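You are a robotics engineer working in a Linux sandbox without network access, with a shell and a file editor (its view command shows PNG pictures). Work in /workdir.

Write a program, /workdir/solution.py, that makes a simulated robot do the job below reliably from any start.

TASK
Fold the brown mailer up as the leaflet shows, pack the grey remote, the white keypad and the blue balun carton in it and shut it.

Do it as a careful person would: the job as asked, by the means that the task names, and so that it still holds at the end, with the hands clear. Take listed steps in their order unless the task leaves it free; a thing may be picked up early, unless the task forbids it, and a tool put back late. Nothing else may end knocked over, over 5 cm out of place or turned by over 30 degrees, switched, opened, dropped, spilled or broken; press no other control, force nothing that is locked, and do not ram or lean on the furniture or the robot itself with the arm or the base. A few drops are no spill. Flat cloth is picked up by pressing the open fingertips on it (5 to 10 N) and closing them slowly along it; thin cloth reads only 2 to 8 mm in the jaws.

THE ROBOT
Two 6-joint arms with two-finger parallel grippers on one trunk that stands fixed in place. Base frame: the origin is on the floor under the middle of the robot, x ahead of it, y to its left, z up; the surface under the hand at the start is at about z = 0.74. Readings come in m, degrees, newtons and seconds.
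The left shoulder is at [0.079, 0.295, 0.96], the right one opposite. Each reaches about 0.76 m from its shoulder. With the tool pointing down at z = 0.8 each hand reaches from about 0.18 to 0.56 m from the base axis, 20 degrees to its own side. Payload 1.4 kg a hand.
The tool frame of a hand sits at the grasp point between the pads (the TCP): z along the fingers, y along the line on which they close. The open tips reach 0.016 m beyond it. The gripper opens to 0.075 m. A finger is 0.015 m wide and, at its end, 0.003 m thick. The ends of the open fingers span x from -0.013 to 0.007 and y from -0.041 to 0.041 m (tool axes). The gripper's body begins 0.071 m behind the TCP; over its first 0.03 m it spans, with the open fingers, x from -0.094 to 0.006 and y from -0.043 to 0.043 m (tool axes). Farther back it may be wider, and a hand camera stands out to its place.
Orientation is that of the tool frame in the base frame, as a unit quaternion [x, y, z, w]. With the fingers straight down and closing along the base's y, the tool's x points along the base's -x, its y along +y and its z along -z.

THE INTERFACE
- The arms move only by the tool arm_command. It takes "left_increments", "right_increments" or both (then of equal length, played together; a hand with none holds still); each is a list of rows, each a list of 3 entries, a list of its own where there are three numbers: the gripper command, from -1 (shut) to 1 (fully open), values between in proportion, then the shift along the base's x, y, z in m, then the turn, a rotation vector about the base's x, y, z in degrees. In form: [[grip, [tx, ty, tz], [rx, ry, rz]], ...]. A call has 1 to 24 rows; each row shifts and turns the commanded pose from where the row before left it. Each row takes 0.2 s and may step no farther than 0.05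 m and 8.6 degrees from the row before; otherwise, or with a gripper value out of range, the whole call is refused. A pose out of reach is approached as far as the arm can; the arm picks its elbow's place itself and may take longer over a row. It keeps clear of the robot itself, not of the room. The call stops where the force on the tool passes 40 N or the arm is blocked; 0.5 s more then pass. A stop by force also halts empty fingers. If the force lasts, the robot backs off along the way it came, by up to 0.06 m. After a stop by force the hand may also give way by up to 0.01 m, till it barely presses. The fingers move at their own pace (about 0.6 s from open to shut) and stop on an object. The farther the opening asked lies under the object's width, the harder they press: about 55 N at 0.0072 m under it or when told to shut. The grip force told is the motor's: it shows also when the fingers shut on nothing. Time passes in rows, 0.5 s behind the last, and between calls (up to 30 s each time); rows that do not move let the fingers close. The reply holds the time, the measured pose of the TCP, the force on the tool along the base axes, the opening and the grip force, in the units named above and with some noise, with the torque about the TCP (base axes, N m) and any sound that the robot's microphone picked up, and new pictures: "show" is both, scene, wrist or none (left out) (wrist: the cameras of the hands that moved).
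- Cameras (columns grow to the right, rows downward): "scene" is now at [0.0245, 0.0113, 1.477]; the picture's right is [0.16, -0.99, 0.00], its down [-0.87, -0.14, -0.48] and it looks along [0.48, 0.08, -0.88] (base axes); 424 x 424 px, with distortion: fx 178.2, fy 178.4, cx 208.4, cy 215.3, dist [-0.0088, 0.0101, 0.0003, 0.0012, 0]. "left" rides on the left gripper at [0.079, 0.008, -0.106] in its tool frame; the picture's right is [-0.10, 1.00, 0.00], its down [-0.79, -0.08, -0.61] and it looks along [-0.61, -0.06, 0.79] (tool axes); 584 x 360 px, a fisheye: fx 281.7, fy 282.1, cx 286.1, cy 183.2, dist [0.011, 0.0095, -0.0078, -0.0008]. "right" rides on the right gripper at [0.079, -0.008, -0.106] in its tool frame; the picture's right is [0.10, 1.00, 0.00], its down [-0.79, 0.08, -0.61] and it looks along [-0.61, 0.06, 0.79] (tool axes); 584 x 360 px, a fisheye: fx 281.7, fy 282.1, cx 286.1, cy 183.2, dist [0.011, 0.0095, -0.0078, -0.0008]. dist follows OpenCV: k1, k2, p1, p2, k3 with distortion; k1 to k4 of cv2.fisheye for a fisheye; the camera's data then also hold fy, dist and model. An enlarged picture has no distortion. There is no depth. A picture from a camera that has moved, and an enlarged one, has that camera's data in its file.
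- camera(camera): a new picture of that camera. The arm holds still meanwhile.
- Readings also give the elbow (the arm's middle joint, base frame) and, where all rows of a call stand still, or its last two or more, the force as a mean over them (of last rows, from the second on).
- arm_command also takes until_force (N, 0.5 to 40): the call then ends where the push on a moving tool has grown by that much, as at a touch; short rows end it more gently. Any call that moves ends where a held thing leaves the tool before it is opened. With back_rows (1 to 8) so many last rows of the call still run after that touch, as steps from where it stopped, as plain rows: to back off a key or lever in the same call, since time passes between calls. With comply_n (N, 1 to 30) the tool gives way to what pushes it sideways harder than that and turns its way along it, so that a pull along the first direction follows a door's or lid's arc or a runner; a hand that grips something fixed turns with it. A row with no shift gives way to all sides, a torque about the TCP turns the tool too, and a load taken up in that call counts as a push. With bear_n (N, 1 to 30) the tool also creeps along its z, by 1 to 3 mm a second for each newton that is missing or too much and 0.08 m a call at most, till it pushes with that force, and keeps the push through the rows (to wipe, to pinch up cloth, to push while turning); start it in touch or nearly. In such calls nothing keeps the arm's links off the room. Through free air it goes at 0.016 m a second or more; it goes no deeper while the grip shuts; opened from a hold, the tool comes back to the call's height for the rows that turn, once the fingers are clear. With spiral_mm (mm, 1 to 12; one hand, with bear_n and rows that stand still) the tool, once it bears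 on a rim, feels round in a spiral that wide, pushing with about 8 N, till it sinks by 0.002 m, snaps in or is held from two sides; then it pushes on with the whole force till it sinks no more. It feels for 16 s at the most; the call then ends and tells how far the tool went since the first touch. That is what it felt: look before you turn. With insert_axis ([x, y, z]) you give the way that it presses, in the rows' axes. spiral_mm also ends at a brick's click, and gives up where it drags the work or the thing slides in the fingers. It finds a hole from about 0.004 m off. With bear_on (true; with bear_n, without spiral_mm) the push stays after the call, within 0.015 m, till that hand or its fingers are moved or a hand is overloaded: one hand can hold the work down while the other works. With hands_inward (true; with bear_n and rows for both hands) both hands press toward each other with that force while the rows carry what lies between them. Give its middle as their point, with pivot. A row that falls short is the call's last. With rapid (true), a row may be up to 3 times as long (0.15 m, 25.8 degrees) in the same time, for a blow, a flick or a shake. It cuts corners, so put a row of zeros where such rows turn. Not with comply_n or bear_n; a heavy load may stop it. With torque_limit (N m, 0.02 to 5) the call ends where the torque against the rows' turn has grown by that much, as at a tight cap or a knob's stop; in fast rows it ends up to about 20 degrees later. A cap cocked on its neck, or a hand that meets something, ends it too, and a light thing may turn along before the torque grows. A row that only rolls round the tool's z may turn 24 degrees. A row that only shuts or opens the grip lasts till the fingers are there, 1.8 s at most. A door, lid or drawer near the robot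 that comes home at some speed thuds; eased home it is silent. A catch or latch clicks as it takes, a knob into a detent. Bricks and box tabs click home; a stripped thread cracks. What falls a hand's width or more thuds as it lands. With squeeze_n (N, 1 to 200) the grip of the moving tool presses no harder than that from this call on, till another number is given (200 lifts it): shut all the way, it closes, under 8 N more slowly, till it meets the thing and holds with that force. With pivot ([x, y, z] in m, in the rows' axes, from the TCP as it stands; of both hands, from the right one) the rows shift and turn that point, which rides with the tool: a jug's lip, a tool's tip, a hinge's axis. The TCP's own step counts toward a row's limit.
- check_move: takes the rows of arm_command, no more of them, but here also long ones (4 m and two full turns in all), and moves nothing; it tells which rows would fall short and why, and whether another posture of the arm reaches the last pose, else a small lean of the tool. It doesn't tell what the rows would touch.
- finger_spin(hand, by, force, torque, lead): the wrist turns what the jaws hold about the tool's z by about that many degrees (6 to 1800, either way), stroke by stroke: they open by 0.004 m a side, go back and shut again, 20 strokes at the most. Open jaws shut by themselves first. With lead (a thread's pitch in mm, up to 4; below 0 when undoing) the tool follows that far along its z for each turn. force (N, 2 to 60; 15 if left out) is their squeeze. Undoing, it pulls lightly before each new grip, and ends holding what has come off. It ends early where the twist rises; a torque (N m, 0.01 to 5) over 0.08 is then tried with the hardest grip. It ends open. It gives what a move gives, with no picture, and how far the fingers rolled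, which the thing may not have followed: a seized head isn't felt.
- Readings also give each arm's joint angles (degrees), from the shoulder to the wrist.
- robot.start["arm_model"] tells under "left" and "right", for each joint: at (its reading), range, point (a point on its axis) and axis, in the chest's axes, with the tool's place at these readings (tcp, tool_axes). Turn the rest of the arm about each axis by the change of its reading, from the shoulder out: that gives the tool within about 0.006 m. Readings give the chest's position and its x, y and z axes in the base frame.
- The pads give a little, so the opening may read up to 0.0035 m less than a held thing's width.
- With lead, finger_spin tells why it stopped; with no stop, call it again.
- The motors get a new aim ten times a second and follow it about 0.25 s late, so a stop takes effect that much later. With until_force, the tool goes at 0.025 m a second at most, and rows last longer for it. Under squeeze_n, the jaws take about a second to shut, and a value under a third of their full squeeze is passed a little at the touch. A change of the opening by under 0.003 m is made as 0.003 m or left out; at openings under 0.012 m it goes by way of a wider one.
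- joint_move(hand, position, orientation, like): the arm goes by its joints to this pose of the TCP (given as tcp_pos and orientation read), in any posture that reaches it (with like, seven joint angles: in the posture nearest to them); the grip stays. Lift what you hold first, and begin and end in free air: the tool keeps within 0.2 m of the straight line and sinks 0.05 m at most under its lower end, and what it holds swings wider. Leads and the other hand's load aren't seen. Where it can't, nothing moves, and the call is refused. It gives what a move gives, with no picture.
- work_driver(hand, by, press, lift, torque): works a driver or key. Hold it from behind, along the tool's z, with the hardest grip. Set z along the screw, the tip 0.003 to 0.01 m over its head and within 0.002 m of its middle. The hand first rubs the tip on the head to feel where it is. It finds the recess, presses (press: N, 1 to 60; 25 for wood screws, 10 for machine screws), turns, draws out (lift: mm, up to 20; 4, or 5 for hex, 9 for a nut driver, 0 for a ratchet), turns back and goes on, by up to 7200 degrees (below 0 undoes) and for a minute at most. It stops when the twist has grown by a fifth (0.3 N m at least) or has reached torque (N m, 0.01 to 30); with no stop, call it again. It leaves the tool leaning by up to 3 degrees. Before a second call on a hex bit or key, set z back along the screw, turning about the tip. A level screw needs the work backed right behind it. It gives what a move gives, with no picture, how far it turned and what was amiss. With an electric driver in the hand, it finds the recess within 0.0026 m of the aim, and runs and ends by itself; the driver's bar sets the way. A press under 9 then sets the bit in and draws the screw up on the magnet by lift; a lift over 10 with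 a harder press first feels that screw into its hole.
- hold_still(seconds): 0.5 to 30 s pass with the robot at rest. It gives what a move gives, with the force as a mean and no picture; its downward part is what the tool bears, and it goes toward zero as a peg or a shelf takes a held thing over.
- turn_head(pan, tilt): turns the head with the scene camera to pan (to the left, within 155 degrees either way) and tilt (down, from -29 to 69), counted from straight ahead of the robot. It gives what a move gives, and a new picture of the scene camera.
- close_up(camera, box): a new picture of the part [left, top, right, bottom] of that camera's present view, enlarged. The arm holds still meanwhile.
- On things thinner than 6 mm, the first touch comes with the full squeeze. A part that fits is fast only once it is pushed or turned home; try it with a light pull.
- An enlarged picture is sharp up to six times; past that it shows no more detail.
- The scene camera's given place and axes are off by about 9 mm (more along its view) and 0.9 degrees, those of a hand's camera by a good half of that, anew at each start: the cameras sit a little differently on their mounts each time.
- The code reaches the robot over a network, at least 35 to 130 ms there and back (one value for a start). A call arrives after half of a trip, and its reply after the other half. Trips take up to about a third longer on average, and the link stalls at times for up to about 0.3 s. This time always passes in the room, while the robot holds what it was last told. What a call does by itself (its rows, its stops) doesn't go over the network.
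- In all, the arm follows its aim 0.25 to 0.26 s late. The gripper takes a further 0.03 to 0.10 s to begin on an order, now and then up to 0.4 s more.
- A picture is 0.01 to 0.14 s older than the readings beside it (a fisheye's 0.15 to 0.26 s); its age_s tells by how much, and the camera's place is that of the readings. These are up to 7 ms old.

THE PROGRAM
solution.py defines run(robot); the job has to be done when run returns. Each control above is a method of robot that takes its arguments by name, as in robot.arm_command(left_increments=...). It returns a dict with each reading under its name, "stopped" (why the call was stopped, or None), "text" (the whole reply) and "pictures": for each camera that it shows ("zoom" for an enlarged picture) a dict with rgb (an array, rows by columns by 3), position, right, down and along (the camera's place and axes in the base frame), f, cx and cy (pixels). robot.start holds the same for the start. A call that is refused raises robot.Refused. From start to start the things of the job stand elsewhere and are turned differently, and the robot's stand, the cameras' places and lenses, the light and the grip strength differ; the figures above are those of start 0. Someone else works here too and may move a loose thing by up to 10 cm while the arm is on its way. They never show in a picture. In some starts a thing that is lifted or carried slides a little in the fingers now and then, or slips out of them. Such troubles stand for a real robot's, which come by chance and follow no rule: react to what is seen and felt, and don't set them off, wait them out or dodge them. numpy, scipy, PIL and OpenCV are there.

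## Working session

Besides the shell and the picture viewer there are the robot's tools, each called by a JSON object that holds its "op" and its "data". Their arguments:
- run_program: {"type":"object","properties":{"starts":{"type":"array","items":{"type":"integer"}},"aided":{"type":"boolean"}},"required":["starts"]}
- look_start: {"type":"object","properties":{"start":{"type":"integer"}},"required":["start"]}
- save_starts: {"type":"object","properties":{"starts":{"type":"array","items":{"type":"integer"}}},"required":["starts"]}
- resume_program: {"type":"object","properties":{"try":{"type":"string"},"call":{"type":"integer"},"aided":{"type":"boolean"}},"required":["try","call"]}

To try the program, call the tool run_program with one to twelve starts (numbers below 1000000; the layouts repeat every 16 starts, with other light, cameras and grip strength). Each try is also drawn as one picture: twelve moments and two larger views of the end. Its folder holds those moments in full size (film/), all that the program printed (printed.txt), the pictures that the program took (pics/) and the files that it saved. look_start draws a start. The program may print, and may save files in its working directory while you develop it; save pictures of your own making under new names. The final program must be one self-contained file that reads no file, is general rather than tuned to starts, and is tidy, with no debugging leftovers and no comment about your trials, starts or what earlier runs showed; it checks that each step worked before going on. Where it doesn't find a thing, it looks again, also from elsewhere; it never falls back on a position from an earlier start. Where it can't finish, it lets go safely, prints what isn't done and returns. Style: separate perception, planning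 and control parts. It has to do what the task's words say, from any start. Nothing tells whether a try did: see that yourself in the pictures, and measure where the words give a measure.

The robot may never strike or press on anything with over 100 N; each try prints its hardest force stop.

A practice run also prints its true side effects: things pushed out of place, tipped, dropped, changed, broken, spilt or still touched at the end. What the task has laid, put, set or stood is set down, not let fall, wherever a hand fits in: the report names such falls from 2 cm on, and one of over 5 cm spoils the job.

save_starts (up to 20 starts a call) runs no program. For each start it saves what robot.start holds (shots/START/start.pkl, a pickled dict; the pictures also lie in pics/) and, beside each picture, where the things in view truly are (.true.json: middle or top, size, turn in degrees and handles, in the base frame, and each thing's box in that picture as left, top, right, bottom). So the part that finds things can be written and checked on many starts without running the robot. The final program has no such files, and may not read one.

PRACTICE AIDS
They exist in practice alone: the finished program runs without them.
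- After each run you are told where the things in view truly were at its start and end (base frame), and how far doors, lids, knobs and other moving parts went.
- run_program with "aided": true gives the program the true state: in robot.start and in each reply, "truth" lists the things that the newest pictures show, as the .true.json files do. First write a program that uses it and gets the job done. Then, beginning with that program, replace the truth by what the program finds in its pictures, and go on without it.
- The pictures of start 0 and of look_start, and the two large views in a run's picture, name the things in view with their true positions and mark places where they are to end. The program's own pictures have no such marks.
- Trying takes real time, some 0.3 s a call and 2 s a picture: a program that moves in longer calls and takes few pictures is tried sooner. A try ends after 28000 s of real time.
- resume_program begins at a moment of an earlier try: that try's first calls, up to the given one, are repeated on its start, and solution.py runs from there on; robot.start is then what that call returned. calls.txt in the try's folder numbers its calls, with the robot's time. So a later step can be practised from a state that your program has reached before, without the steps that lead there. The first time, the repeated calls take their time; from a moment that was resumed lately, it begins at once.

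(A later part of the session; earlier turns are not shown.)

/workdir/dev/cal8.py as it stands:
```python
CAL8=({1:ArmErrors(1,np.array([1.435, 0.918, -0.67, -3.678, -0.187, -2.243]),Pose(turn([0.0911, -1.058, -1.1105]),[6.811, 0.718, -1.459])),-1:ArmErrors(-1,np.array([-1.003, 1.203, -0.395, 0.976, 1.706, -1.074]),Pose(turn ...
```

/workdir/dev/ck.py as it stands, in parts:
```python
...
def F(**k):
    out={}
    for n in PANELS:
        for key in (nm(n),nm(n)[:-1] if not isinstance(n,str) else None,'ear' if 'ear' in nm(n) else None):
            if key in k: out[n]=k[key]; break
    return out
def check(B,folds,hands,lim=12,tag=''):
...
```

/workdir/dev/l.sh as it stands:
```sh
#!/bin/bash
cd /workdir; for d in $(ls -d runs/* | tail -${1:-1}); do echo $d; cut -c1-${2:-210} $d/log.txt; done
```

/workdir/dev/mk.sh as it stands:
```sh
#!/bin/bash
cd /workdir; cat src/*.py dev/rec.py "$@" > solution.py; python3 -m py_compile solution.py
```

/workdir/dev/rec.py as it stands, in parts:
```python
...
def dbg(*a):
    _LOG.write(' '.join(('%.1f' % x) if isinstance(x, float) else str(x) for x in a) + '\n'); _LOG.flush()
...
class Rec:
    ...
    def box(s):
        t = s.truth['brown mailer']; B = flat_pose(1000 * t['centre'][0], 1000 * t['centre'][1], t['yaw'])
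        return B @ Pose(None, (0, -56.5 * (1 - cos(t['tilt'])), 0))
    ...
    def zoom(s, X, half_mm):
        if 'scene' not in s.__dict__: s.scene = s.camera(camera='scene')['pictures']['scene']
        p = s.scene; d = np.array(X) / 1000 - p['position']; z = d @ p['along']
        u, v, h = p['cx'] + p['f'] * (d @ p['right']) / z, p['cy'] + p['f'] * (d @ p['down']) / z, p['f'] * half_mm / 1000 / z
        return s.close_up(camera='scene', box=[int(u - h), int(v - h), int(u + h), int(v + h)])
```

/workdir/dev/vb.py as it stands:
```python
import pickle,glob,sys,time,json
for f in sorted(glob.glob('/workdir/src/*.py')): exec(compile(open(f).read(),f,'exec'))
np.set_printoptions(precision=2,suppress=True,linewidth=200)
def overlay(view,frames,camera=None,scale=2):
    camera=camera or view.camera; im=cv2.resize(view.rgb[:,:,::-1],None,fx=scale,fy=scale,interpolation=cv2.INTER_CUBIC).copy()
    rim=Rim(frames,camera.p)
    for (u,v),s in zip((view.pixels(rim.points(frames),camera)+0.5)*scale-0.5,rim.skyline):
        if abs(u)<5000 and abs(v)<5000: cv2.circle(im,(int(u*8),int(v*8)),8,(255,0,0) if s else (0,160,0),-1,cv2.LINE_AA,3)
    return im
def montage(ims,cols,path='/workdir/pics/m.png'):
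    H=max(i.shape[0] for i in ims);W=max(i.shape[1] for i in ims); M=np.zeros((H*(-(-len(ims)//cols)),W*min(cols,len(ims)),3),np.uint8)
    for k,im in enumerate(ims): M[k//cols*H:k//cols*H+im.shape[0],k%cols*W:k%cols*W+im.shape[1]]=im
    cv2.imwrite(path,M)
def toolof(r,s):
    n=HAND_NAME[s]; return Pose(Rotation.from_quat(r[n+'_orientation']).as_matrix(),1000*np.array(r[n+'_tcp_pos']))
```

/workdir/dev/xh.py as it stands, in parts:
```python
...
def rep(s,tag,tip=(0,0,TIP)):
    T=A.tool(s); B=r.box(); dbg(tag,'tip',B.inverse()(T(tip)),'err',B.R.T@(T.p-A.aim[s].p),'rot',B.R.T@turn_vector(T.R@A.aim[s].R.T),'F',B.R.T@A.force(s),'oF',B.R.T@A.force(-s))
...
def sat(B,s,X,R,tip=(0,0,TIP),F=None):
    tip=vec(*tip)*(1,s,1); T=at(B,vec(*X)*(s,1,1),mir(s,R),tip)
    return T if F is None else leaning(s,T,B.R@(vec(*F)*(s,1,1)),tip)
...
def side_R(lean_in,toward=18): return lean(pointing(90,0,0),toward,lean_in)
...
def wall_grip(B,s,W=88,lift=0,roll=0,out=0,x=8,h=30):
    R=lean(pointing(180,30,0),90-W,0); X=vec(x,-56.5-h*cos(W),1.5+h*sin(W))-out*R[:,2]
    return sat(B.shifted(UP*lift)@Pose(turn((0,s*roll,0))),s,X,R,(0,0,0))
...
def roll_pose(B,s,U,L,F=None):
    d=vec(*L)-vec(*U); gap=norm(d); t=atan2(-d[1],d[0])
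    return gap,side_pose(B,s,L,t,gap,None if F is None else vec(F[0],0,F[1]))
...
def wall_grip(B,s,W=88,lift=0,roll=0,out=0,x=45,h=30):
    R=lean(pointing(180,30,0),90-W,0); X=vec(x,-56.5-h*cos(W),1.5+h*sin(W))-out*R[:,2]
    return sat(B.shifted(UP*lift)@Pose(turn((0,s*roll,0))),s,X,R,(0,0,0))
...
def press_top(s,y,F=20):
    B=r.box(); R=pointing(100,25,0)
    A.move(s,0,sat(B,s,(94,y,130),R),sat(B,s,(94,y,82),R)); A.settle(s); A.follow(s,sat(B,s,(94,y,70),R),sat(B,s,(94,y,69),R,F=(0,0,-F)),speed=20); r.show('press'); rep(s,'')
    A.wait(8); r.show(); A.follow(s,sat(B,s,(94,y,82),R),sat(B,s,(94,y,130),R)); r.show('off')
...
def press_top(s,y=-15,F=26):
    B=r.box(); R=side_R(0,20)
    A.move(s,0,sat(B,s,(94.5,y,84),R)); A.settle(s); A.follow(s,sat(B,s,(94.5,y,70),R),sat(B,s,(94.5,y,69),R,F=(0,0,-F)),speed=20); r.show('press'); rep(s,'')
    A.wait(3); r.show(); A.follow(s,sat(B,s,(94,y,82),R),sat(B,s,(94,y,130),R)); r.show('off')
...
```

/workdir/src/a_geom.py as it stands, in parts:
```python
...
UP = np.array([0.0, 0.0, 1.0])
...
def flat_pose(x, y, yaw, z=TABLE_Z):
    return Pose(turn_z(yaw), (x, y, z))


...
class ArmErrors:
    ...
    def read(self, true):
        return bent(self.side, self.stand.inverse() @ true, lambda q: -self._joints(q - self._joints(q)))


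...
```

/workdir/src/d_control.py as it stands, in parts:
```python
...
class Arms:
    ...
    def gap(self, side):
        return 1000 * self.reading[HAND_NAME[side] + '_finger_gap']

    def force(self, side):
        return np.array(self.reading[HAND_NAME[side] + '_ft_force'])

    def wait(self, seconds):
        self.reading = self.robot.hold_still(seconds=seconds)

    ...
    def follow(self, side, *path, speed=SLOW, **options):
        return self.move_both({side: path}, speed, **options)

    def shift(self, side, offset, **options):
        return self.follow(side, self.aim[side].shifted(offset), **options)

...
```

```bash
cd /workdir; dev/l.sh 1 230; cat dev/ck.py; cat dev/t9.py; cat dev/mont.py; ls runs/066_start8 runs/066_start8/pics
```

```text
runs/066_start8
start #1 t519 front=88 fearL=90 topR=69 innerL=95 fearR=90 outerL=90 innerR=109 topL=85 outerR=90 bearL=90 bearR=90 | box 408 -15 -91.0 
press #7 t526 front=88 fearL=90 topR=70 innerL=95 fearR=90 outerL=90 innerR=109 topL=85 outerR=90 bearL=90 bearR=90 | box 408 -15 -91.0 
 tip [ 95.1 -20.8  67.5] err [-2.4  8.6  9.7] rot [2.1 0.5 0.1] F [ 0.2 -1.  25.8] oF [-1.8  0.5  5.1]
 #8 t527 front=88 fearL=90 topR=70 innerL=95 fearR=90 outerL=90 innerR=109 topL=85 outerR=90 bearL=90 bearR=90 | box 408 -15 -91.0 
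off #9 t529 front=88 fearL=90 topR=70 innerL=95 fearR=90 outerL=90 innerR=109 topL=85 outerR=90 bearL=90 bearR=90 | box 408 -15 -91.0 
press #14 t535 front=88 fearL=90 topR=70 innerL=95 fearR=90 outerL=90 innerR=108 topL=85 outerR=90 bearL=90 bearR=90 | box 407 -15 -91.0 
 tip [ 95.3 -18.7  68.1] err [-4.5  9.6 10.2] rot [2.6 0.6 0.1] F [ 1.9 -1.  25.1] oF [-0.1  1.2  2.8]
 #15 t536 front=88 fearL=90 topR=70 innerL=95 fearR=90 outerL=90 innerR=108 topL=85 outerR=90 bearL=90 bearR=90 | box 407 -15 -91.0 
off #16 t537 front=88 fearL=90 topR=70 innerL=95 fearR=90 outerL=90 innerR=109 topL=85 outerR=90 bearL=90 bearR=90 | box 407 -15 -91.0 
press #19 t542 front=88 fearL=90 topR=70 innerL=95 fearR=90 outerL=90 innerR=109 topL=85 outerR=90 bearL=90 bearR=90 | box 407 -15 -91.0 
 tip [ 89.8 -18.1  68.1] err [-5.  10.1 10.3] rot [ 2.7  1.1 -0.2] F [ 1.7 -1.9 23.5] oF [-1.8 -0.   4.4]
 #20 t543 front=88 fearL=90 topR=70 innerL=95 fearR=90 outerL=90 innerR=109 topL=85 outerR=90 bearL=90 bearR=90 | box 407 -15 -91.0 
off #21 t544 front=88 fearL=90 topR=70 innerL=95 fearR=90 outerL=90 innerR=109 topL=85 outerR=90 bearL=90 bearR=90 | box 407 -15 -91.0 
grip 41.4
set tip [ 0.3  8.2 13.2] err [ 1.2 -0.5  2. ] rot [-0.2 -0.1  0.1] F [-1.7 -1.6  2.2] oF [ 0.3  0.6 -0.3]
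packed #41 t578 front?=88 fearL=90 topR=70 innerL=95 fearR=90 outerL=90 innerR=109 topL=85 outerR=90 bearL?=90 bearR=90 lid?=2 back?=88 wingL=6 tuck?=-1 | box 407 -16 -91.0 
[0.416, -0.016, 0.751] 179.0
grip 41.3
set tip [-0.2  6.4 29.4] err [-0.3 -2.3  2.1] rot [-0.3 -0.2  0.1] F [ 1.5 -3.   7. ] oF [ 0.2 -0.3 -0.2]
packed #54 t601 front?=88 fearL=90 topR=70 innerL=95 fearR=90 outerL=90 innerR=109 topL=85 outerR=90 bearL?=90 bearR=90 lid?=2 back?=88 wingL=6 tuck?=-1 | box 407 -16 -91.0 
[0.412, -0.016, 0.767] 179.0
grip 48.6
set tip [-0.4  8.  44.2] err [-0.4 -0.8  1. ] rot [ 0.  -0.1  0. ] F [-1.  -0.3  1.3] oF [-0.7  0.6 -0.1]
packed #69 t625 front?=88 fearL=90 topR=70 innerL=95 fearR=90 outerL=90 innerR=108 topL=85 outerR=90 bearL?=90 bearR=90 lid?=2 back?=88 wingL=6 tuck?=-1 | box 407 -16 -91.0 
[0.415, -0.014, 0.783] 179.0
"""clearance check on true poses with the src model"""
exec(open('/workdir/dev/vb.py').read())
from scipy.spatial import cKDTree
np.set_printoptions(precision=0,suppress=True,linewidth=200)
def grip_pts(gap):
    P=[];L=[]
    for z in np.r_[16:-73:-4]:
        xl=np.interp(-z,[-16,40,57,72],[-6,-55,-95,-95]); th=np.interp(-z,[-16,0,20,40,60,72],[2,5,10,17,24.5,27])
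        for x in np.linspace(xl,6,max(3,int((6-xl)/5))):
            for s in (-1,1):
                for y in (0,th*np.interp(x,(-95,-20,6),(0.4,1,1))): P.append((x,s*(gap/2+y),z)); L.append('tip' if z>-6 else 'finger')
    for x in np.linspace(-95,6,15):
        for y in np.linspace(-43,43,13):
            for z in (-72,-87): P.append((x,y,z)); L.append('rail')
    for a in range(0,360,20):
        for z in range(-90,-150,-10): P.append((-45+30*cos(a),30*sin(a),z)); L.append('motor')
    for x in range(-15,75,8):
        for y in (-8,8):
            for z in (-118,-132): P.append((x,y,z)); L.append('camarm')
    for x in (68,82,98):
        for y in (-20,0,20):
            for z in (-100,-120,-135): P.append((x,y,z)); L.append('cam')
    return np.array(P,float),np.array(L)
SPH=Rotation.random(120,random_state=0).apply([0,0,1])
def arm_pts(s,T,gap):
    q=joints_for(s,T); ch=arm_shape(s,q)[1]; P,L=grip_pts(gap); P=T(P)
    across=vec(-sin(s*q[0]),cos(s*q[0]),0); x0=np.cross(across,unit(ch[3]-ch[2]))
    link=unit(ch[3]-ch[2]); aa=np.arange(30)*12.; ring=np.outer(cos(aa),across)*32+np.outer(sin(aa),link)*32
    ex=[ch[3]+42*SPH,np.vstack([ch[3]-d*x0+ring for d in (30,45,60,77)]),ch[2]+45*SPH]+[ch[2]+(ch[1]-ch[2])*t+40*SPH for t in np.linspace(0.15,1,7)]
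    return q,np.vstack([P]+ex),np.r_[L,['wrist']*360,['fore']*840]
_C={}
for n,(_,_,_,pts) in PANELS.items():
    lo,hi=pts.min(0),pts.max(0)
    g=np.array([(x,y) for x in np.arange(lo[0],hi[0],4) for y in np.arange(lo[1],hi[1],4) if cv2.pointPolygonTest(pts.astype(np.float32),(float(x),float(y)),False)>=0])
    g=np.vstack([g]+[np.linspace(a,b,int(norm(b-a)/3)+2) for a,b in zip(pts,np.roll(pts,-1,0))]); _C[n]=np.c_[g,np.full(len(g),1.5)]
def nm(n): return n if isinstance(n,str) else n[0].replace(' ','')+'RL'[n[1]<0]
def F(**k):
    out={}
    for n in PANELS:
        for key in (nm(n),nm(n)[:-1] if not isinstance(n,str) else None,'ear' if 'ear' in nm(n) else None):
            if key in k: out[n]=k[key]; break
    return out
def check(B,folds,hands,lim=12,tag=''):
    PP={n:f(_C[n]) for n,f in panel_frames(B,folds).items()}; cl={}; txt=str(tag)
    for s,(gap,T) in hands.items():
        q,P,L=arm_pts(s,T,gap); cl[s]=(P,L)
        txt+=' | %s q%s'%('RL'[s<0],np.round(q).astype(int))+(' LIMIT' if joint_margin(s,T)<4 else '')
        if body_clearance(s,T)<25: txt+=' BODY:%.0f'%body_clearance(s,T)
        for part in dict.fromkeys(L):
            Q=P[L==part]; K=cKDTree(Q); zz=Q[:,2].min()-TABLE_Z
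            if zz<lim and part!='tip' and (part!='finger' or zz<4): txt+=f' {part}/table:{zz:.0f}'
            for n,X in PP.items():
                d=K.query(X,distance_upper_bound=30)[0].min()-1.5
                if d<(lim if part not in('tip','finger') else 5): txt+=f' {part}/{nm(n)}:{d:.0f}'
    if len(cl)==2:
        d,i=cKDTree(cl[-1][0]).query(cl[1][0]); k=d.argmin()
        txt+=f" | arms {d[k]:.0f} ({cl[-1][1][i[k]]},{cl[1][1][k]})"
    print(txt)

def check_path(B,folds,s,gap,poses,other=None,step=25,lim=12):
    for k,(a,b) in enumerate(zip(poses,poses[1:])):
        n=int(max(norm(b.p-a.p)/step,norm(turn_vector(b.R@a.R.T))/15))+1
        for t in np.arange(1,n+1)/n:
            T=Pose(turn(t*turn_vector(b.R@a.R.T))@a.R,a.p+t*(b.p-a.p))
            check(B,folds,{s:(gap,T),**({-s:other} if other else {})},lim,'%d:%.2f'%(k,t))
exec(open('/workdir/dev/ck.py').read()); exec(open('/workdir/dev/xh.py').read())
B=flat_pose(400,-10,-90); base=dict(front=88,back=88,ear=90,outer=90,top=88,inner=92)
for s in (1,):
    P=lambda *a: pack_pose(B,s,*a)
    check_path(B,F(**base),s,50,[P(110,250,-20),P(105,0,-5),P(80),P(27)],step=60)
    check(B,F(**base),{s:(0,sat(B,s,(91,-15,70),side_R(0,20))),-s:(2,wall_grip(B,-s))})
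    check(B,F(**base),{s:(9,side_pose(B,s,(100,25),0,9)),-s:(2,wall_grip(B,-s))})
import sys,cv2,numpy as np,glob
# usage: mont.py run cols scale ids...
run=sys.argv[1]
d=sorted(glob.glob('/workdir/runs/*'))[-1] if run=='last' else glob.glob(f'/workdir/runs/{int(run):03d}_*')[0]
cols=int(sys.argv[2]); sc=float(sys.argv[3]); ids=sys.argv[4:]
fs=[]
if not ids or ids[0].startswith('+'):
    lo=int(ids[0][1:]) if ids else 1
    fs=[f for f in sorted(glob.glob(d+'/pics/*.png')) if int(f.split('/')[-1].split('_')[0])>=lo and (len(ids)<2 or any(k in f for k in ids[1:]))]
else:
    for i in ids:
        fs+=sorted(glob.glob(d+(f'/pics/{int(i):03d}_*.png' if i.isdigit() else '/'+i)))
ims=[]
for f in fs:
    im=cv2.imread(f); im=cv2.resize(im,None,fx=sc,fy=sc,interpolation=cv2.INTER_AREA if sc<1 else cv2.INTER_CUBIC)
    cv2.putText(im,f.split('/')[-1][:-4],(4,16),0,0.5,(0,0,255),1); ims.append(im)
H=max(i.shape[0] for i in ims);W=max(i.shape[1] for i in ims)
M=np.zeros((H*((len(ims)+cols-1)//cols),W*min(cols,len(ims)),3),np.uint8)
for k,im in enumerate(ims): M[k//cols*H:k//cols*H+im.shape[0],k%cols*W:k%cols*W+im.shape[1]]=im
cv2.imwrite('/workdir/pics/m.png',M); print(d,len(ims),M.shape)
runs/066_start8:
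calls.txt
film
film.png
log.txt
pics
printed.txt
rec.pkl
solution.py

runs/066_start8/pics:
365_scene.json
365_scene.png
410_scene.json
410_scene.png
411_zoom.json
411_zoom.png
```

View /workdir/runs/066_start8/film.png

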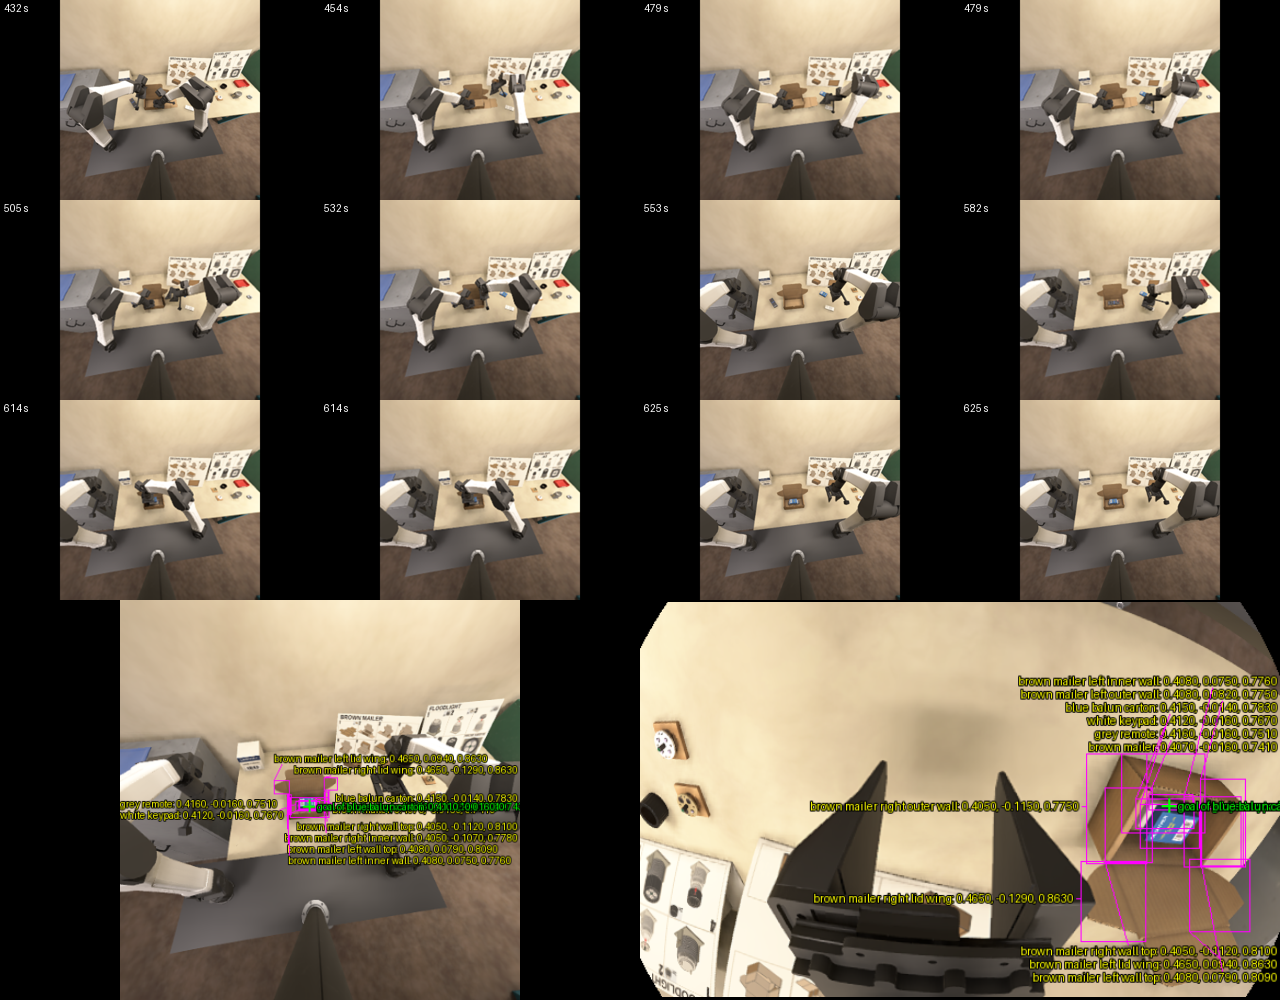

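```bash
cd /workdir; for d in 058 059 060 062 063 064; do ls -d runs/${d}_*; grep -v "^ tip" runs/${d}_*/log.txt | sed -e 's/fear.?*=[0-9]*//g; s/bear.?*=[0-9]*//g; s/  */ /g' | cut -c1-170 | tail -n 16; done
```

```text
runs/058_start8
start #1 t343 front=88 topL=1 outerL=45 back=72 wingL=6 | box 400 -18 -92.0 tilt 1
(150, 100) #4 t347 front=88 innerL=1 topL=2 outerL=64 back=72 wingL=6 | box 400 -18 -92.0 tilt 1
(105, 110) #5 t348 front=88 innerL=2 topL=4 outerL=87 back=72 wingL=6 | box 400 -18 -92.0 tilt 1
(75, 104) #6 t350 front=88 innerL=13 topL=25 outerL=90 back=72 wingL=6 lid=5 | box 400 -18 -92.0 tilt 1
(53, 84) #9 t351 front=88 innerL=15 topL=58 outerL=90 back=72 wingL=6 lid=5 | box 400 -18 -92.0 tilt 1
(50, 66) #10 t353 front=88 innerL=36 topL=62 outerL=90 back=72 wingL=6 lid=5 | box 400 -20 -93.0 tilt 1
(56, 46) #12 t354 front=88 innerL=74 topL=51 outerL=90 back=72 wingL=6 lid=5 | box 400 -21 -93.0 tilt 1
 STOP 13 stopped in row 2 (left hand): the held thing left the tool; the commanded pose is now the 
(70, 32) #13 t355 front=88 innerL=108 topL=36 outerL=89 back=72 wingL=6 lid=5 | box 400 -21 -93.0 
squeezed 28.8 #16 t358 front=88 innerL=112 topL=36 outerL=90 back=72 wingL=6 lid=5 | box 400 -21 -93.0 
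 #17 t360 front=88 innerL=112 topL=36 outerL=90 back=73 wingL=6 lid=5 | box 401 -21 -93.0 
 NOTE 19 left hand out of reach, approached as far as the arm can : row 1 (row 1: the arm can't take that pose from this posture; short by 0.0 m and 4.0 degrees)
 STOP 20 stopped in row 3 (left hand): the held thing left the tool; the commanded pose is now the 
out #20 t364 front=89 innerL=100 topL=36 outerL=89 back=73 wingL=6 lid=5 | box 396 -13 -91.0 tilt 1
 #21 t366 front=89 innerL=66 topL=30 outerL=51 back=73 wingL?=6 lid=5 | box 396 -12 -91.0 tilt 1
runs/059_start8
(75, 104) #10 t354 front=88 innerL=12 topL=22 outerL=90 back=72 wingL=6 lid=5 | box 400 -19 -92.0 
(53, 84) #11 t356 front=88 innerL=13 topL=58 outerL=90 back=72 wingL=6 lid=5 | box 400 -20 -92.0 
(50, 66) #12 t357 front=88 innerL=32 topL=63 outerL=90 back=72 wingL=6 lid=5 | box 401 -22 -92.0 
(56, 46) #13 t358 front=89 innerL=73 topL=50 outerL=90 back=72 wingL=6 lid=5 | box 401 -23 -92.0 
 STOP 14 stopped in row 2 (left hand): the held thing left the tool; the commanded pose is now the 
(70, 32) #15 t361 front=89 innerL=107 topL=38 outerL=90 back=72 wingL=6 lid=5 | box 400 -23 -92.0 
squeezed 28.3 #17 t362 front=89 innerL=110 topL=37 outerL=89 back=72 wingL=6 lid=5 | box 400 -23 -92.0 
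 #18 t364 front=89 innerL=110 topL=37 outerL=89 back=73 wingL=6 lid=5 | box 400 -23 -92.0 
down 28.0 #19 t365 front=89 innerL=111 topL=37 outerL=89 back=73 wingL=6 lid=5 | box 400 -23 -92.0 
down 28.2 #20 t366 front=89 innerL=112 topL=38 outerL=90 back=73 wingL=6 lid=5 | box 400 -23 -92.0 
down 28.3 #21 t367 front=89 innerL=113 topL=39 outerL=90 back=73 wingL=6 lid=5 | box 401 -23 -92.0 
down 28.5 #22 t368 front=89 innerL=114 topL=41 outerL=90 back=74 wingL=6 lid=5 | box 401 -23 -92.0 
hard 8.2 #24 t371 front=89 innerL=124 topL=55 outerL=90 back=75 wingL=6 lid=5 | box 401 -23 -92.0 
 STOP 28 stopped in row 7 (left hand): the held thing left the tool; the commanded pose is now the 
out #29 t377 front=88 innerL=73 topL=31 outerL=81 back=75 outerR=6 wingL=6 lid?=5 | box 399 -3 -89.0 tilt 6
 #30 t379 front=88 innerL=72 topL?=31 outerL=52 back=75 outerR=6 wingL?=6 lid=4 | box 399 -4 -90.0 tilt 6
runs/060_start8
(105, 110) #17 t369 front=88 innerL=2 topL=4 outerL=86 back=72 wingL=6 lid?=5 | box 399 -17 -91.0 
(75, 104) #18 t371 front=88 innerL=12 topL=22 outerL=90 back=72 wingL=6 lid=5 | box 400 -20 -92.0 
(53, 84) #19 t372 front=89 innerL=13 topL=58 outerL=90 back=72 wingL=6 lid=5 | box 400 -20 -92.0 
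(50, 66) #20 t374 front=89 innerL=32 topL=63 outerL=90 back=72 wingL=6 lid=5 | box 400 -22 -92.0 
(56, 46) #21 t374 front=89 innerL=73 topL=51 outerL=90 back=72 wingL=6 lid=5 | box 400 -22 -92.0 
 STOP 22 stopped in row 2 (left hand): the held thing left the tool; the commanded pose is now the 
(70, 32) #23 t377 front=89 innerL=107 topL=37 outerL=90 back=72 wingL=6 lid=5 | box 400 -22 -92.0 
squeezed 29.1 #25 t379 front=89 innerL=110 topL=37 outerL=89 back=72 wingL=6 lid=5 | box 400 -22 -92.0 
 #26 t381 front=89 innerL=110 topL=37 outerL=89 back=73 wingL=6 lid=5 | box 400 -22 -92.0 
down 28.6 #27 t382 front=89 innerL=111 topL=37 outerL=89 back=73 wingL=6 lid=5 | box 400 -22 -92.0 
down 28.6 #28 t383 front=89 innerL=112 topL=38 outerL=90 back=73 wingL=6 lid=5 | box 400 -22 -92.0 
down 28.6 #29 t384 front=89 innerL=113 topL=39 outerL=90 back=73 wingL=6 lid=5 | box 400 -22 -92.0 
down 28.6 #30 t385 front=89 innerL=114 topL=41 outerL=90 back=74 wingL=6 lid=5 | box 400 -22 -92.0 
hard 8.2 #32 t389 front=89 innerL=124 topL=55 outerL=90 back=75 wingL=6 lid=5 | box 401 -22 -92.0 
out #36 t393 front=88 innerL=76 topL=31 outerL=79 back=75 outerR=6 wingL=6 lid?=5 | box 399 -5 -90.0 tilt 6
 #37 t395 front=88 innerL=72 topL?=31 outerL=52 back=75 outerR=5 wingL?=6 lid=4 | box 400 -6 -90.0 tilt 5
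runs/062_start8
start #1 t364 front=89 back=83 wingL=7 lid=6 | box 397 -17 -91.0 
(150, 100) #6 t372 front=89 back=82 wingL=6 lid=6 innerL=1 topL=2 outerL=63 | box 397 -17 -91.0 
(105, 110) #7 t374 front=89 back=81 wingL=6 lid=6 innerL=2 topL=4 outerL=86 | box 397 -17 -91.0 
(75, 104) #8 t375 front=89 back=81 wingL=6 lid=6 innerL=12 topL=21 outerL=90 | box 398 -19 -92.0 
(53, 84) #9 t377 front=89 back=81 wingL=6 lid=6 innerL=12 topL=59 outerL=90 | box 398 -19 -92.0 
(50, 66) #10 t378 front=89 back=82 wingL=6 lid=6 innerL=30 topL=66 outerL=90 | box 399 -21 -92.0 
(56, 46) #11 t379 front=89 back=82 wingL=6 lid=6 innerL=54 topL=68 outerL=90 | box 399 -21 -92.0 
(70, 32) #12 t380 front=89 back=82 wingL=6 lid=6 innerL=84 topL=67 outerL=90 | box 399 -21 -92.0 
squeezed 8.8 #14 t384 front=89 back=83 wingL=6 lid=6 innerL=105 topL=76 outerL=90 | box 398 -18 -91.0 
 #15 t386 front=89 back=83 wingL=6 lid=6 innerL=105 topL=76 outerL=90 | box 398 -18 -91.0 
hard 8.8 #17 t389 front=89 back=83 wingL=6 lid=6 innerL=105 topL=76 outerL=90 | box 398 -18 -91.0 
open #20 t390 front=89 back=83 wingL=6 lid=6 innerL=104 topL=75 outerL=90 | box 398 -18 -91.0 
out #21 t392 front=89 back=83 wingL=6 lid=6 innerL=104 topL=75 outerL=90 | box 398 -18 -91.0 
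 #22 t394 front=89 back=83 wingL?=6 lid=6 innerL=104 topL=75 outerL=90 | box 398 -18 -91.0 
runs/063_start8
start #1 t395 front=89 back=83 innerL=104 outerL=90 topL=75 lid=6 | box 398 -18 -91.0 
press #7 t403 front=89 back=82 innerL=105 outerL=90 topL=74 lid=-3 wingL=6 | box 400 -21 -93.0 
 #8 t412 front=89 back=82 innerL=105 outerL=90 topL=74 lid=-4 wingL=6 | box 400 -21 -93.0 
off #9 t414 front=89 back=82 innerL=105 outerL=90 topL=74 wingL=6 | box 400 -21 -92.0 
 NOTE 14 heard : click, click
press #14 t421 front=89 back=83 innerL=99 outerL=90 topL=80 wingL=6 | box 400 -20 -92.0 
 #15 t429 front=89 back=87 innerL=94 outerL=90 topL=85 wingL=6 | box 400 -20 -92.0 
off #16 t432 front=89 back=88 innerL=94 outerL=90 topL=85 wingL=6 | box 400 -20 -92.0 
runs/064_start8
 #33 t494 front=89 outerR=87 back?=88 topR=13 innerL=94 outerL=90 topL=85 innerR=5 tuck?=-1 wingL?=6 | box 407 -14 -91.0 
back #34 t497 front=89 outerR?=87 back=88 topR=13 innerL=94 outerL=90 lid=1 topL=85 innerR=5 tuck?=-1 wingL=6 | box 407 -14 -91.0 
(150, 100) #39 t503 front=89 outerR=58 back?=88 topR=14 innerL=94 outerL=90 lid?=1 topL=85 innerR=5 tuck?=-1 wingL?=6 | box 406 -15 -91.0 
(105, 110) #40 t505 front=89 outerR=80 back?=88 topR=17 innerL=94 outerL=90 lid?=1 topL=85 innerR=6 tuck?=-1 wingL?=6 | box 406 -15 -91.0 
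(75, 104) #41 t506 front=89 outerR=90 back?=88 topR=26 innerL=94 outerL=90 lid?=1 topL=85 innerR=11 tuck?=-1 wingL?=6 | box 406 -15 -91.0 
(53, 84) #42 t507 front=89 outerR=90 back?=88 topR=58 innerL=94 outerL=90 lid?=1 topL=85 innerR=16 tuck?=-1 wingL?=6 | box 406 -15 -91.0 
(50, 66) #43 t509 front=89 outerR=90 back?=88 topR=82 innerL=94 outerL=90 lid?=1 topL=85 innerR=15 tuck?=-1 wingL?=6 | box 407 -14 -90.0 
(56, 46) #44 t510 front=89 outerR=90 back?=88 topR=100 innerL=94 outerL=90 lid?=1 topL=85 innerR=24 tuck?=-1 wingL?=6 | box 407 -13 -90.0 
(70, 32) #45 t511 front=89 outerR=90 back?=88 topR=99 innerL=94 outerL=90 lid?=1 topL=85 innerR=54 tuck?=-1 wingL?=6 | box 407 -13 -90.0 
squeezed 8.3 #48 t515 front=88 outerR=90 back?=88 topR=70 innerL=95 outerL=90 lid?=1 topL=85 innerR=110 tuck?=-1 wingL?=6 | box 408 -15 -91.0 
open #49 t516 front=88 outerR=90 back?=88 topR=69 innerL=95 outerL=90 lid?=1 topL=85 innerR=110 tuck?=-1 wingL?=6 | box 408 -15 -91.0 
out #50 t518 front=88 outerR=90 back?=88 topR=69 innerL=95 outerL=90 lid?=1 topL=85 innerR=110 tuck?=-1 wingL?=6 | box 408 -15 -91.0 
press #56 t525 front=88 outerR=90 back?=88 topR=70 innerL=95 outerL=90 lid?=1 topL=85 innerR=109 tuck?=-1 wingL?=6 | box 408 -15 -91.0 
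 #57 t529 front=88 outerR=90 back?=88 topR=70 innerL=95 outerL=90 lid?=1 topL=85 innerR=109 tuck?=-1 wingL?=6 | box 408 -15 -91.0 
off #58 t530 front=88 outerR=90 back?=88 topR=70 innerL=95 outerL=90 lid?=1 topL=85 innerR=109 tuck?=-1 wingL?=6 | box 408 -15 -91.0 
end #62 t538 front?=88 outerR=90 back?=88 topR=70 innerL=95 outerL=90 lid?=2 topL=85 innerR=109 tuck?=-1 wingL=6 | box 407 -15 -91.0 
```

```bash
cd /workdir; sed -n '273,282p' runs/064_start8/calls.txt | cut -c1-200; cat >> dev/rec.py <<'E'
def side_angles(s, tag=''):
    k='RL'[s<0]; dbg(tag,'#%d'%r.n,'outer',r.ang['outer'+k],'top',r.ang['top'+k],'inner',r.ang['inner'+k],'sum',r.ang['outer'+k]+r.ang['top'+k]+r.ang['inner'+k],'gap',A.gap(s),'F',r.box().R.T@A.force(s),A.reading.get('heard',''))
E
cat > dev/x5.py <<'E'
def body():
    s=1; B=r.box(); side_angles(s,'start')
    g,T=roll_pose(B,s,(88,25),(100,25)); A.opening[s]=A.gap(s); A.opening[-s]=0; A.follow(s,T,speed=20); side_angles(s)
    for g in (24,20,17,14): A.follow(s,g); side_angles(s,g)
    A.follow(s,0,squeeze_n=5); side_angles(s,'sq5'); A.wait(3); side_angles(s)
    A.shift(s,-UP*8,speed=15); side_angles(s,'down')
    A.follow(s,0,squeeze_n=12); side_angles(s,'sq12'); A.wait(2); side_angles(s)
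    A.shift(s,-UP*10,speed=15); side_angles(s,'down')
    A.follow(s,25,squeeze_n=200); side_angles(s,'open'); A.shift(s,-A.aim[s].R[:,2]*85); press_top(s); side_angles(s,'pressed')
E
dev/mk.sh dev/cal8.py dev/xh.py dev/x5.py
```

```text
273 508.6 s arm_command
274 509.6 s arm_command
275 511.0 s arm_command
276 512.4 s arm_command
277 513.5 s arm_command
278 515.1 s hold_still
279 516.1 s arm_command
280 518.0 s arm_command
281 518.8 s arm_command
282 519.9 s hold_still
```

{"op": "resume_program", "data": {"try": "064_start8", "call": 275, "aided": true}}

```text
start 8: the program ran to its end; ended at 563 s after 39 calls; force stops 0; side effects: spares box front is still touched; picture: runs/067_start8/film.png
truly, at the start (base frame, m): brown mailer middle [0.404, -0.056, 0.741], turned -81.0 degrees; grey remote middle [0.433, 0.285, 0.748], turned -63.0 degrees; brown mailer inside top [0.408, -0.055, 0.743], turned -81.0 degrees; white keypad middle [0.31, -0.368, 0.748], turned 151.0 degrees; blue balun carton middle [0.486, -0.356, 0.748], turned 136.0 degrees; brown mailer left front ear middle [0.298, 0.049, 0.741], turned to -0.0 degrees (shut 90.0, open 0.0); brown mailer right front ear middle [0.334, -0.188, 0.741], turned to -0.0 degrees (shut 90.0, open 0.0); brown mailer left outer wall middle [0.384, 0.075, 0.741], turned to -0.0 degrees (shut 90.0, open 0.0); brown mailer left wall top middle [0.378, 0.111, 0.741], turned to 0.0 degrees (shut 90.0, open 0.0); brown mailer front wall middle [0.315, -0.069, 0.741], turned to 0.0 degrees (shut 90.0, open 0.0); brown mailer right wall top middle [0.429, -0.223, 0.741], turned to 0.0 degrees (shut 90.0, open 0.0); brown mailer right inner wall middle [0.435, -0.259, 0.741], turned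 to 0.0 degrees (shut 90.0, open 0.0); brown mailer left inner wall middle [0.372, 0.147, 0.741], turned to 0.0 degrees (shut 90.0, open 0.0); brown mailer right outer wall middle [0.424, -0.186, 0.741], turned to -0.0 degrees (shut 90.0, open 0.0); brown mailer left back ear middle [0.473, 0.076, 0.741], turned to 0.0 degrees (shut 90.0, open 0.0); brown mailer right back ear middle [0.509, -0.161, 0.741], turned to 0.0 degrees (shut 90.0, open 0.0)
truly, at the end (base frame, m): brown mailer middle [0.407, -0.013, 0.741], turned -90.0 degrees; grey remote middle [0.444, 0.196, 0.748], turned -61.0 degrees; brown mailer inside top [0.411, -0.013, 0.743], turned -90.0 degrees; white keypad middle [0.31, -0.368, 0.748], turned 151.0 degrees; blue balun carton middle [0.486, -0.356, 0.748], turned 136.0 degrees; brown mailer front wall middle [0.35, -0.013, 0.775], turned to 88.9 degrees (shut 90.0, open 0.0); brown mailer left front ear middle [0.376, 0.082, 0.774], turned to 89.5 degrees (shut 90.0, open 0.0); brown mailer left inner wall middle [0.408, 0.078, 0.776], turned to 94.4 degrees (shut 90.0, open 0.0); brown mailer left outer wall middle [0.408, 0.085, 0.775], turned to 89.6 degrees (shut 90.0, open 0.0); brown mailer right wall top middle [0.406, -0.109, 0.81], turned to 69.5 degrees (shut 90.0, open 0.0); brown mailer right lid wing middle [0.465, -0.126, 0.863], turned to 0.1 degrees (shut 90.0, open 0.0); brown mailer left wall top middle [0.408, 0.082, 0.809], turned to 84.9 degrees (shut 90.0, open 0.0); brown mailer right inner wall middle [0.406, -0.104, 0.778], turned to 108.5 degrees (shut 90.0, open 0.0); brown mailer right outer wall middle [0.406, -0.112, 0.775], turned to 89.8 degrees (shut 90.0, open 0.0); brown mailer right front ear middle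 [0.374, -0.108, 0.774], turned to 89.5 degrees (shut 90.0, open 0.0); brown mailer lid middle [0.466, -0.014, 0.863], turned to 1.1 degrees (shut 90.0, open 0.0)
truly, parts that move: brown mailer left front ear turns from 90 (shut) to 0 (open) degrees: -0 at the start, -0 to 89.5 on the way, 89.5 at the end; brown mailer right front ear turns from 90 (shut) to 0 (open) degrees: -0 at the start, -0 to 99.5 on the way, 89.5 at the end; brown mailer left outer wall turns from 90 (shut) to 0 (open) degrees: -0 at the start, -0 to 89.6 on the way, 89.6 at the end; brown mailer left wall top turns from 90 (shut) to 0 (open) degrees: 0 at the start, 0 to 85.2 on the way, 84.9 at the end; brown mailer front wall turns from 90 (shut) to 0 (open) degrees: 0 at the start, 0 to 89.1 on the way, 88.9 at the end; brown mailer right wall top turns from 90 (shut) to 0 (open) degrees: 0 at the start, 0 to 99.7 on the way, 69.5 at the end; brown mailer right inner wall turns from 90 (shut) to 0 (open) degrees: 0 at the start, 0 to 110 on the way, 108.5 at the end; brown mailer left inner wall turns from 90 (shut) to 0 (open) degrees: 0 at the start, 0 to 94.4 on the way, 94.4 at the end
```

```bash
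cd /workdir; dev/l.sh 1 150 | grep -v fear
```

```text
runs/067_start8
start #1 outer 90.3 top 99.1 inner 53.7 sum 243.1 gap 28.2 F [-0.3  0.7  3. ] 
 #2 outer 90.3 top 99.3 inner 57.2 sum 246.8 gap 27.8 F [ 1.9 -3.9  2.1] 
  STOP 3 stopped in row 1 (right hand): the held thing left the tool; the commanded pose is now the
24 #3 outer 89.9 top 98.7 inner 61.8 sum 250.4 gap 23.7 F [ 0.9 -2.   1.6] 
20 #4 outer 89.1 top 91.7 inner 72.1 sum 252.9 gap 21.1 F [-0.4  4.4  3.7] 
  STOP 5 stopped in row 1 (right hand): the held thing left the tool; the commanded pose is now the
17 #5 outer 89.2 top 75.5 inner 94.5 sum 259.2 gap 17.3 F [ 1.3 -1.1  0.7] 
14 #6 outer 89.8 top 71.6 inner 101.9 sum 263.3 gap 13.8 F [ 2.7 -3.1 -0.7] 
sq5 #7 outer 89.8 top 71.6 inner 101.9 sum 263.3 gap 13.8 F [ 3.  -2.8 -0.1] 
 #8 outer 89.8 top 71.5 inner 102.2 sum 263.5 gap 13.6 F [ 2.6 -2.3  0. ] 
down #9 outer 90.2 top 68.9 inner 109.9 sum 269.0 gap 9.8 F [ 1.1 -0.4  7.3] 
sq12 #10 outer 90.0 top 70.1 inner 110.0 sum 270.1 gap 8.5 F [ 4.6 -1.9  8. ] 
 #11 outer 90.0 top 70.1 inner 110.0 sum 270.1 gap 8.5 F [ 4.  -2.7  7.2] 
down #12 outer 90.1 top 70.5 inner 109.6 sum 270.2 gap 8.5 F [ 2.2 -5.6 28.1] 
open #13 outer 89.9 top 69.4 inner 109.4 sum 268.7 gap 24.5 F [ 2.1 -3.8  1.7] 
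 tip [ 93.1 -19.   68.3] err [-4.2 10.4 10.5] rot [2.8 0.9 0. ] F [ 0.5 -0.9 25. ] oF [ 0.8  0.8 -0.6]
 tip [ 96.  -19.1  67.4] err [-3.7 10.3  9.6] rot [ 2.8  0.9 -0.3] F [ 0.6 -1.4 25.7] oF [ 0.4  0.7 -0.6]
 tip [ 89.9 -18.6  68.6] err [-4.8 10.7 10.8] rot [3.2 0.9 0.4] F [ 0.9  0.3 21.4] oF [ 0.9  0.9 -0.3]
pressed #39 outer 89.8 top 69.5 inner 108.5 sum 267.8 gap 0.0 F [-0.3  0.6 -2.8] 
```

```bash
cd /workdir; cat > dev/t9.py <<'E'
exec(open('/workdir/dev/ck.py').read()); exec(open('/workdir/dev/xh.py').read())
B=flat_pose(400,-10,-90); base=dict(front=88,back=88,ear=90,outer=90,top=88,inner=92)
for s in (1,-1):
  for tilt,y,z in ((30,15,6),(39,20,8),(45,25,12),(50,30,18)):
    check(B,F(**base),{s:(10,sat(B,s,(95,y,z),side_R(0,tilt))),-s:(2,wall_grip(B,-s))},tag=(tilt,y,z))
E
python3 dev/t9.py
```

```text
(30, 15, 6) | R q[ 33  32 120   1 106  29] tip/floor:1 tip/backearR:3 tip/outerR:0 tip/innerR:-0 finger/lid:0 finger/frontearR:3 finger/backearR:3 finger/wingR:0 finger/outerR:0 finger/topR:-0 finger/innerR:-0 rail/lid:6 rail/frontearR:12 rail/wingR:6 rail/outerR:10 rail/topR:9 rail/innerR:10 | L q[ 38  30 120   9  68 -48] tip/front:-0 finger/front:-0 | arms 56 (wrist,wrist)
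(39, 20, 8) | R q[ 35  31 128 -13 111  28] tip/floor:1 tip/backearR:3 tip/outerR:0 tip/innerR:-0 finger/frontearR:3 finger/backearR:3 finger/outerR:0 finger/topR:-0 finger/innerR:-0 rail/frontearR:5 rail/outerR:4 rail/topR:3 rail/innerR:4 | L q[ 38  30 120   9  68 -48] tip/front:-0 finger/front:-0 | arms 50 (wrist,wrist)
(45, 25, 12) | R q[ 36  31 132 -22 115  27] tip/floor:5 tip/backearR:3 tip/outerR:0 tip/innerR:0 finger/frontearR:3 finger/backearR:3 finger/outerR:0 finger/topR:0 finger/innerR:-0 rail/frontearR:3 rail/outerR:2 rail/topR:0 rail/innerR:2 | L q[ 38  30 120   9  68 -48] tip/front:-0 finger/front:-0 | arms 52 (wrist,wrist)
(50, 30, 18) | R q[ 37  31 135 -30 117  26] tip/backearR:3 tip/outerR:0 tip/innerR:-0 finger/frontearR:3 finger/backearR:3 finger/outerR:0 finger/topR:-0 finger/innerR:-0 rail/front:12 rail/frontearR:3 rail/outerR:2 rail/topR:0 rail/innerR:2 | L q[ 38  30 120   9  68 -48] tip/front:-0 finger/front:-0 | arms 53 (rail,rail)
(30, 15, 6) | L q[ 35  34 117   4 107  32] tip/floor:1 tip/backearL:3 tip/outerL:0 tip/innerL:-0 finger/lid:1 finger/frontearL:3 finger/backearL:3 finger/wingL:-0 finger/outerL:0 finger/topL:-0 finger/innerL:-0 rail/lid:6 rail/frontearL:12 rail/wingL:6 rail/outerL:10 rail/topL:9 rail/innerL:10 | R q[ 36  28 123   9  67 -51] tip/front:-0 finger/front:-0 | arms 53 (wrist,wrist)
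(39, 20, 8) | L q[ 38  33 125 -10 113  31] tip/floor:1 tip/backearL:3 tip/outerL:0 tip/innerL:-0 finger/frontearL:3 finger/backearL:3 finger/outerL:0 finger/topL:-0 finger/innerL:-0 rail/frontearL:5 rail/outerL:4 rail/topL:3 rail/innerL:4 | R q[ 36  28 123   9  67 -51] tip/front:-0 finger/front:-0 | arms 50 (wrist,wrist)
(45, 25, 12) | L q[ 39  32 129 -19 116  30] tip/floor:5 tip/backearL:3 tip/outerL:0 tip/innerL:-0 finger/frontearL:3 finger/backearL:3 finger/outerL:0 finger/topL:-0 finger/innerL:-0 rail/frontearL:3 rail/outerL:2 rail/topL:-0 rail/innerL:2 | R q[ 36  28 123   9  67 -51] tip/front:-0 finger/front:-0 | arms 53 (wrist,wrist)
(50, 30, 18) | L q[ 40  32 132 -27 119  28] tip/backearL:3 tip/outerL:0 tip/innerL:-0 finger/frontearL:3 finger/backearL:3 finger/outerL:0 finger/topL:-0 finger/innerL:-0 rail/front:12 rail/frontearL:3 rail/outerL:2 rail/topL:-0 rail/innerL:2 | R q[ 36  28 123   9  67 -51] tip/front:-0 finger/front:-0 | arms 53 (rail,rail)
```

```bash
cd /workdir; cat > dev/x5.py <<'E'
def body():
    s=1; B=r.box(); side_angles(s,'start'); A.opening[s]=A.gap(s); A.opening[-s]=0
    P=lambda z,t=50,y=36,**k: sat(B,s,(95.5,y,z),side_R(0,t),**k)
    A.follow(s,28,P(32,35,10),P(30)); side_angles(s,'lean'); rep(s,'')
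    A.follow(s,0,squeeze_n=6); side_angles(s,'sq'); A.wait(1); side_angles(s)
    for z in (24,18,14,10,6):
        A.follow(s,P(z),speed=15); side_angles(s,z); rep(s,'')
        if A.force(s)[2]>26: break
    A.wait(2); side_angles(s); r.zoom(B((s*90,0,40)),130)
    A.follow(s,25,squeeze_n=200); side_angles(s,'open'); A.shift(s,UP*30); A.shift(s,-A.aim[s].R[:,2]*55); side_angles(s,'out')
E
dev/mk.sh dev/cal8.py dev/xh.py dev/x5.py
```

```text
(no output)
```

{"op": "resume_program", "data": {"try": "064_start8", "call": 275, "aided": true}}

```text
start 8: the program ran to its end; ended at 527 s after 14 calls; force stops 0; side effects: spares box front is still touched; spares box right side is still touched; spares box right inner is still touched; picture: runs/068_start8/film.png
truly, at the start (base frame, m): brown mailer middle [0.404, -0.056, 0.741], turned -81.0 degrees; grey remote middle [0.433, 0.285, 0.748], turned -63.0 degrees; brown mailer inside top [0.408, -0.055, 0.743], turned -81.0 degrees; white keypad middle [0.31, -0.368, 0.748], turned 151.0 degrees; blue balun carton middle [0.486, -0.356, 0.748], turned 136.0 degrees; brown mailer left front ear middle [0.298, 0.049, 0.741], turned to -0.0 degrees (shut 90.0, open 0.0); brown mailer right front ear middle [0.334, -0.188, 0.741], turned to -0.0 degrees (shut 90.0, open 0.0); brown mailer left outer wall middle [0.384, 0.075, 0.741], turned to -0.0 degrees (shut 90.0, open 0.0); brown mailer left wall top middle [0.378, 0.111, 0.741], turned to 0.0 degrees (shut 90.0, open 0.0); brown mailer front wall middle [0.315, -0.069, 0.741], turned to 0.0 degrees (shut 90.0, open 0.0); brown mailer right wall top middle [0.429, -0.223, 0.741], turned to 0.0 degrees (shut 90.0, open 0.0); brown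 mailer right inner wall middle [0.435, -0.259, 0.741], turned to 0.0 degrees (shut 90.0, open 0.0); brown mailer left inner wall middle [0.372, 0.147, 0.741], turned to 0.0 degrees (shut 90.0, open 0.0); brown mailer right outer wall middle [0.424, -0.186, 0.741], turned to -0.0 degrees (shut 90.0, open 0.0); brown mailer left back ear middle [0.473, 0.076, 0.741], turned to 0.0 degrees (shut 90.0, open 0.0); brown mailer right back ear middle [0.509, -0.161, 0.741], turned to 0.0 degrees (shut 90.0, open 0.0)
truly, at the end (base frame, m): brown mailer middle [0.406, -0.02, 0.744], turned -92.0 degrees; grey remote middle [0.444, 0.196, 0.748], turned -61.0 degrees; white keypad middle [0.31, -0.368, 0.748], turned 151.0 degrees; blue balun carton middle [0.486, -0.356, 0.748], turned 136.0 degrees; brown mailer right wall top middle [0.4, -0.117, 0.814], turned to 67.5 degrees (shut 90.0, open 0.0); brown mailer right inner wall middle [0.402, -0.082, 0.805], turned to 42.1 degrees (shut 90.0, open 0.0); brown mailer front wall middle [0.349, -0.017, 0.776], turned to 89.9 degrees (shut 90.0, open 0.0); brown mailer right outer wall middle [0.401, -0.119, 0.779], turned to 87.9 degrees (shut 90.0, open 0.0); brown mailer right front ear middle [0.37, -0.113, 0.776], turned to 89.4 degrees (shut 90.0, open 0.0); brown mailer left inner wall middle [0.409, 0.072, 0.778], turned to 95.6 degrees (shut 90.0, open 0.0); brown mailer left outer wall middle [0.409, 0.079, 0.777], turned to 89.6 degrees (shut 90.0, open 0.0); brown mailer right lid wing middle [0.455, -0.133, 0.869], turned to 0.1 degrees (shut 90.0, open 0.0); brown mailer left wall top middle [0.408, 0.076, 0.811], turned to 83.8 degrees (shut 90.0, open 0.0); brown mailer lid middle [0.46, -0.021, 0.868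], turned to 1.6 degrees (shut 90.0, open 0.0); brown mailer back wall middle [0.462, -0.022, 0.78], turned to 88.7 degrees (shut 90.0, open 0.0); brown mailer left lid wing middle [0.462, 0.091, 0.867], turned to 6.2 degrees (shut 90.0, open 0.0)
truly, parts that move: brown mailer left front ear turns from 90 (shut) to 0 (open) degrees: -0 at the start, -0 to -0 on the way, -0 at the end; brown mailer right front ear turns from 90 (shut) to 0 (open) degrees: -0 at the start, -0 to 89.9 on the way, 89.4 at the end; brown mailer left outer wall turns from 90 (shut) to 0 (open) degrees: -0 at the start, -0 to 89.6 on the way, 89.6 at the end; brown mailer left wall top turns from 90 (shut) to 0 (open) degrees: 0 at the start, 0 to 85 on the way, 83.8 at the end; brown mailer front wall turns from 90 (shut) to 0 (open) degrees: 0 at the start, 0 to 90.7 on the way, 89.9 at the end; brown mailer right wall top turns from 90 (shut) to 0 (open) degrees: 0 at the start, 0 to 99.3 on the way, 67.5 at the end; brown mailer right inner wall turns from 90 (shut) to 0 (open) degrees: 0 at the start, 0 to 67.9 on the way, 42.1 at the end; brown mailer left inner wall turns from 90 (shut) to 0 (open) degrees: 0 at the start, 0 to 95.6 on the way, 95.6 at the end
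```

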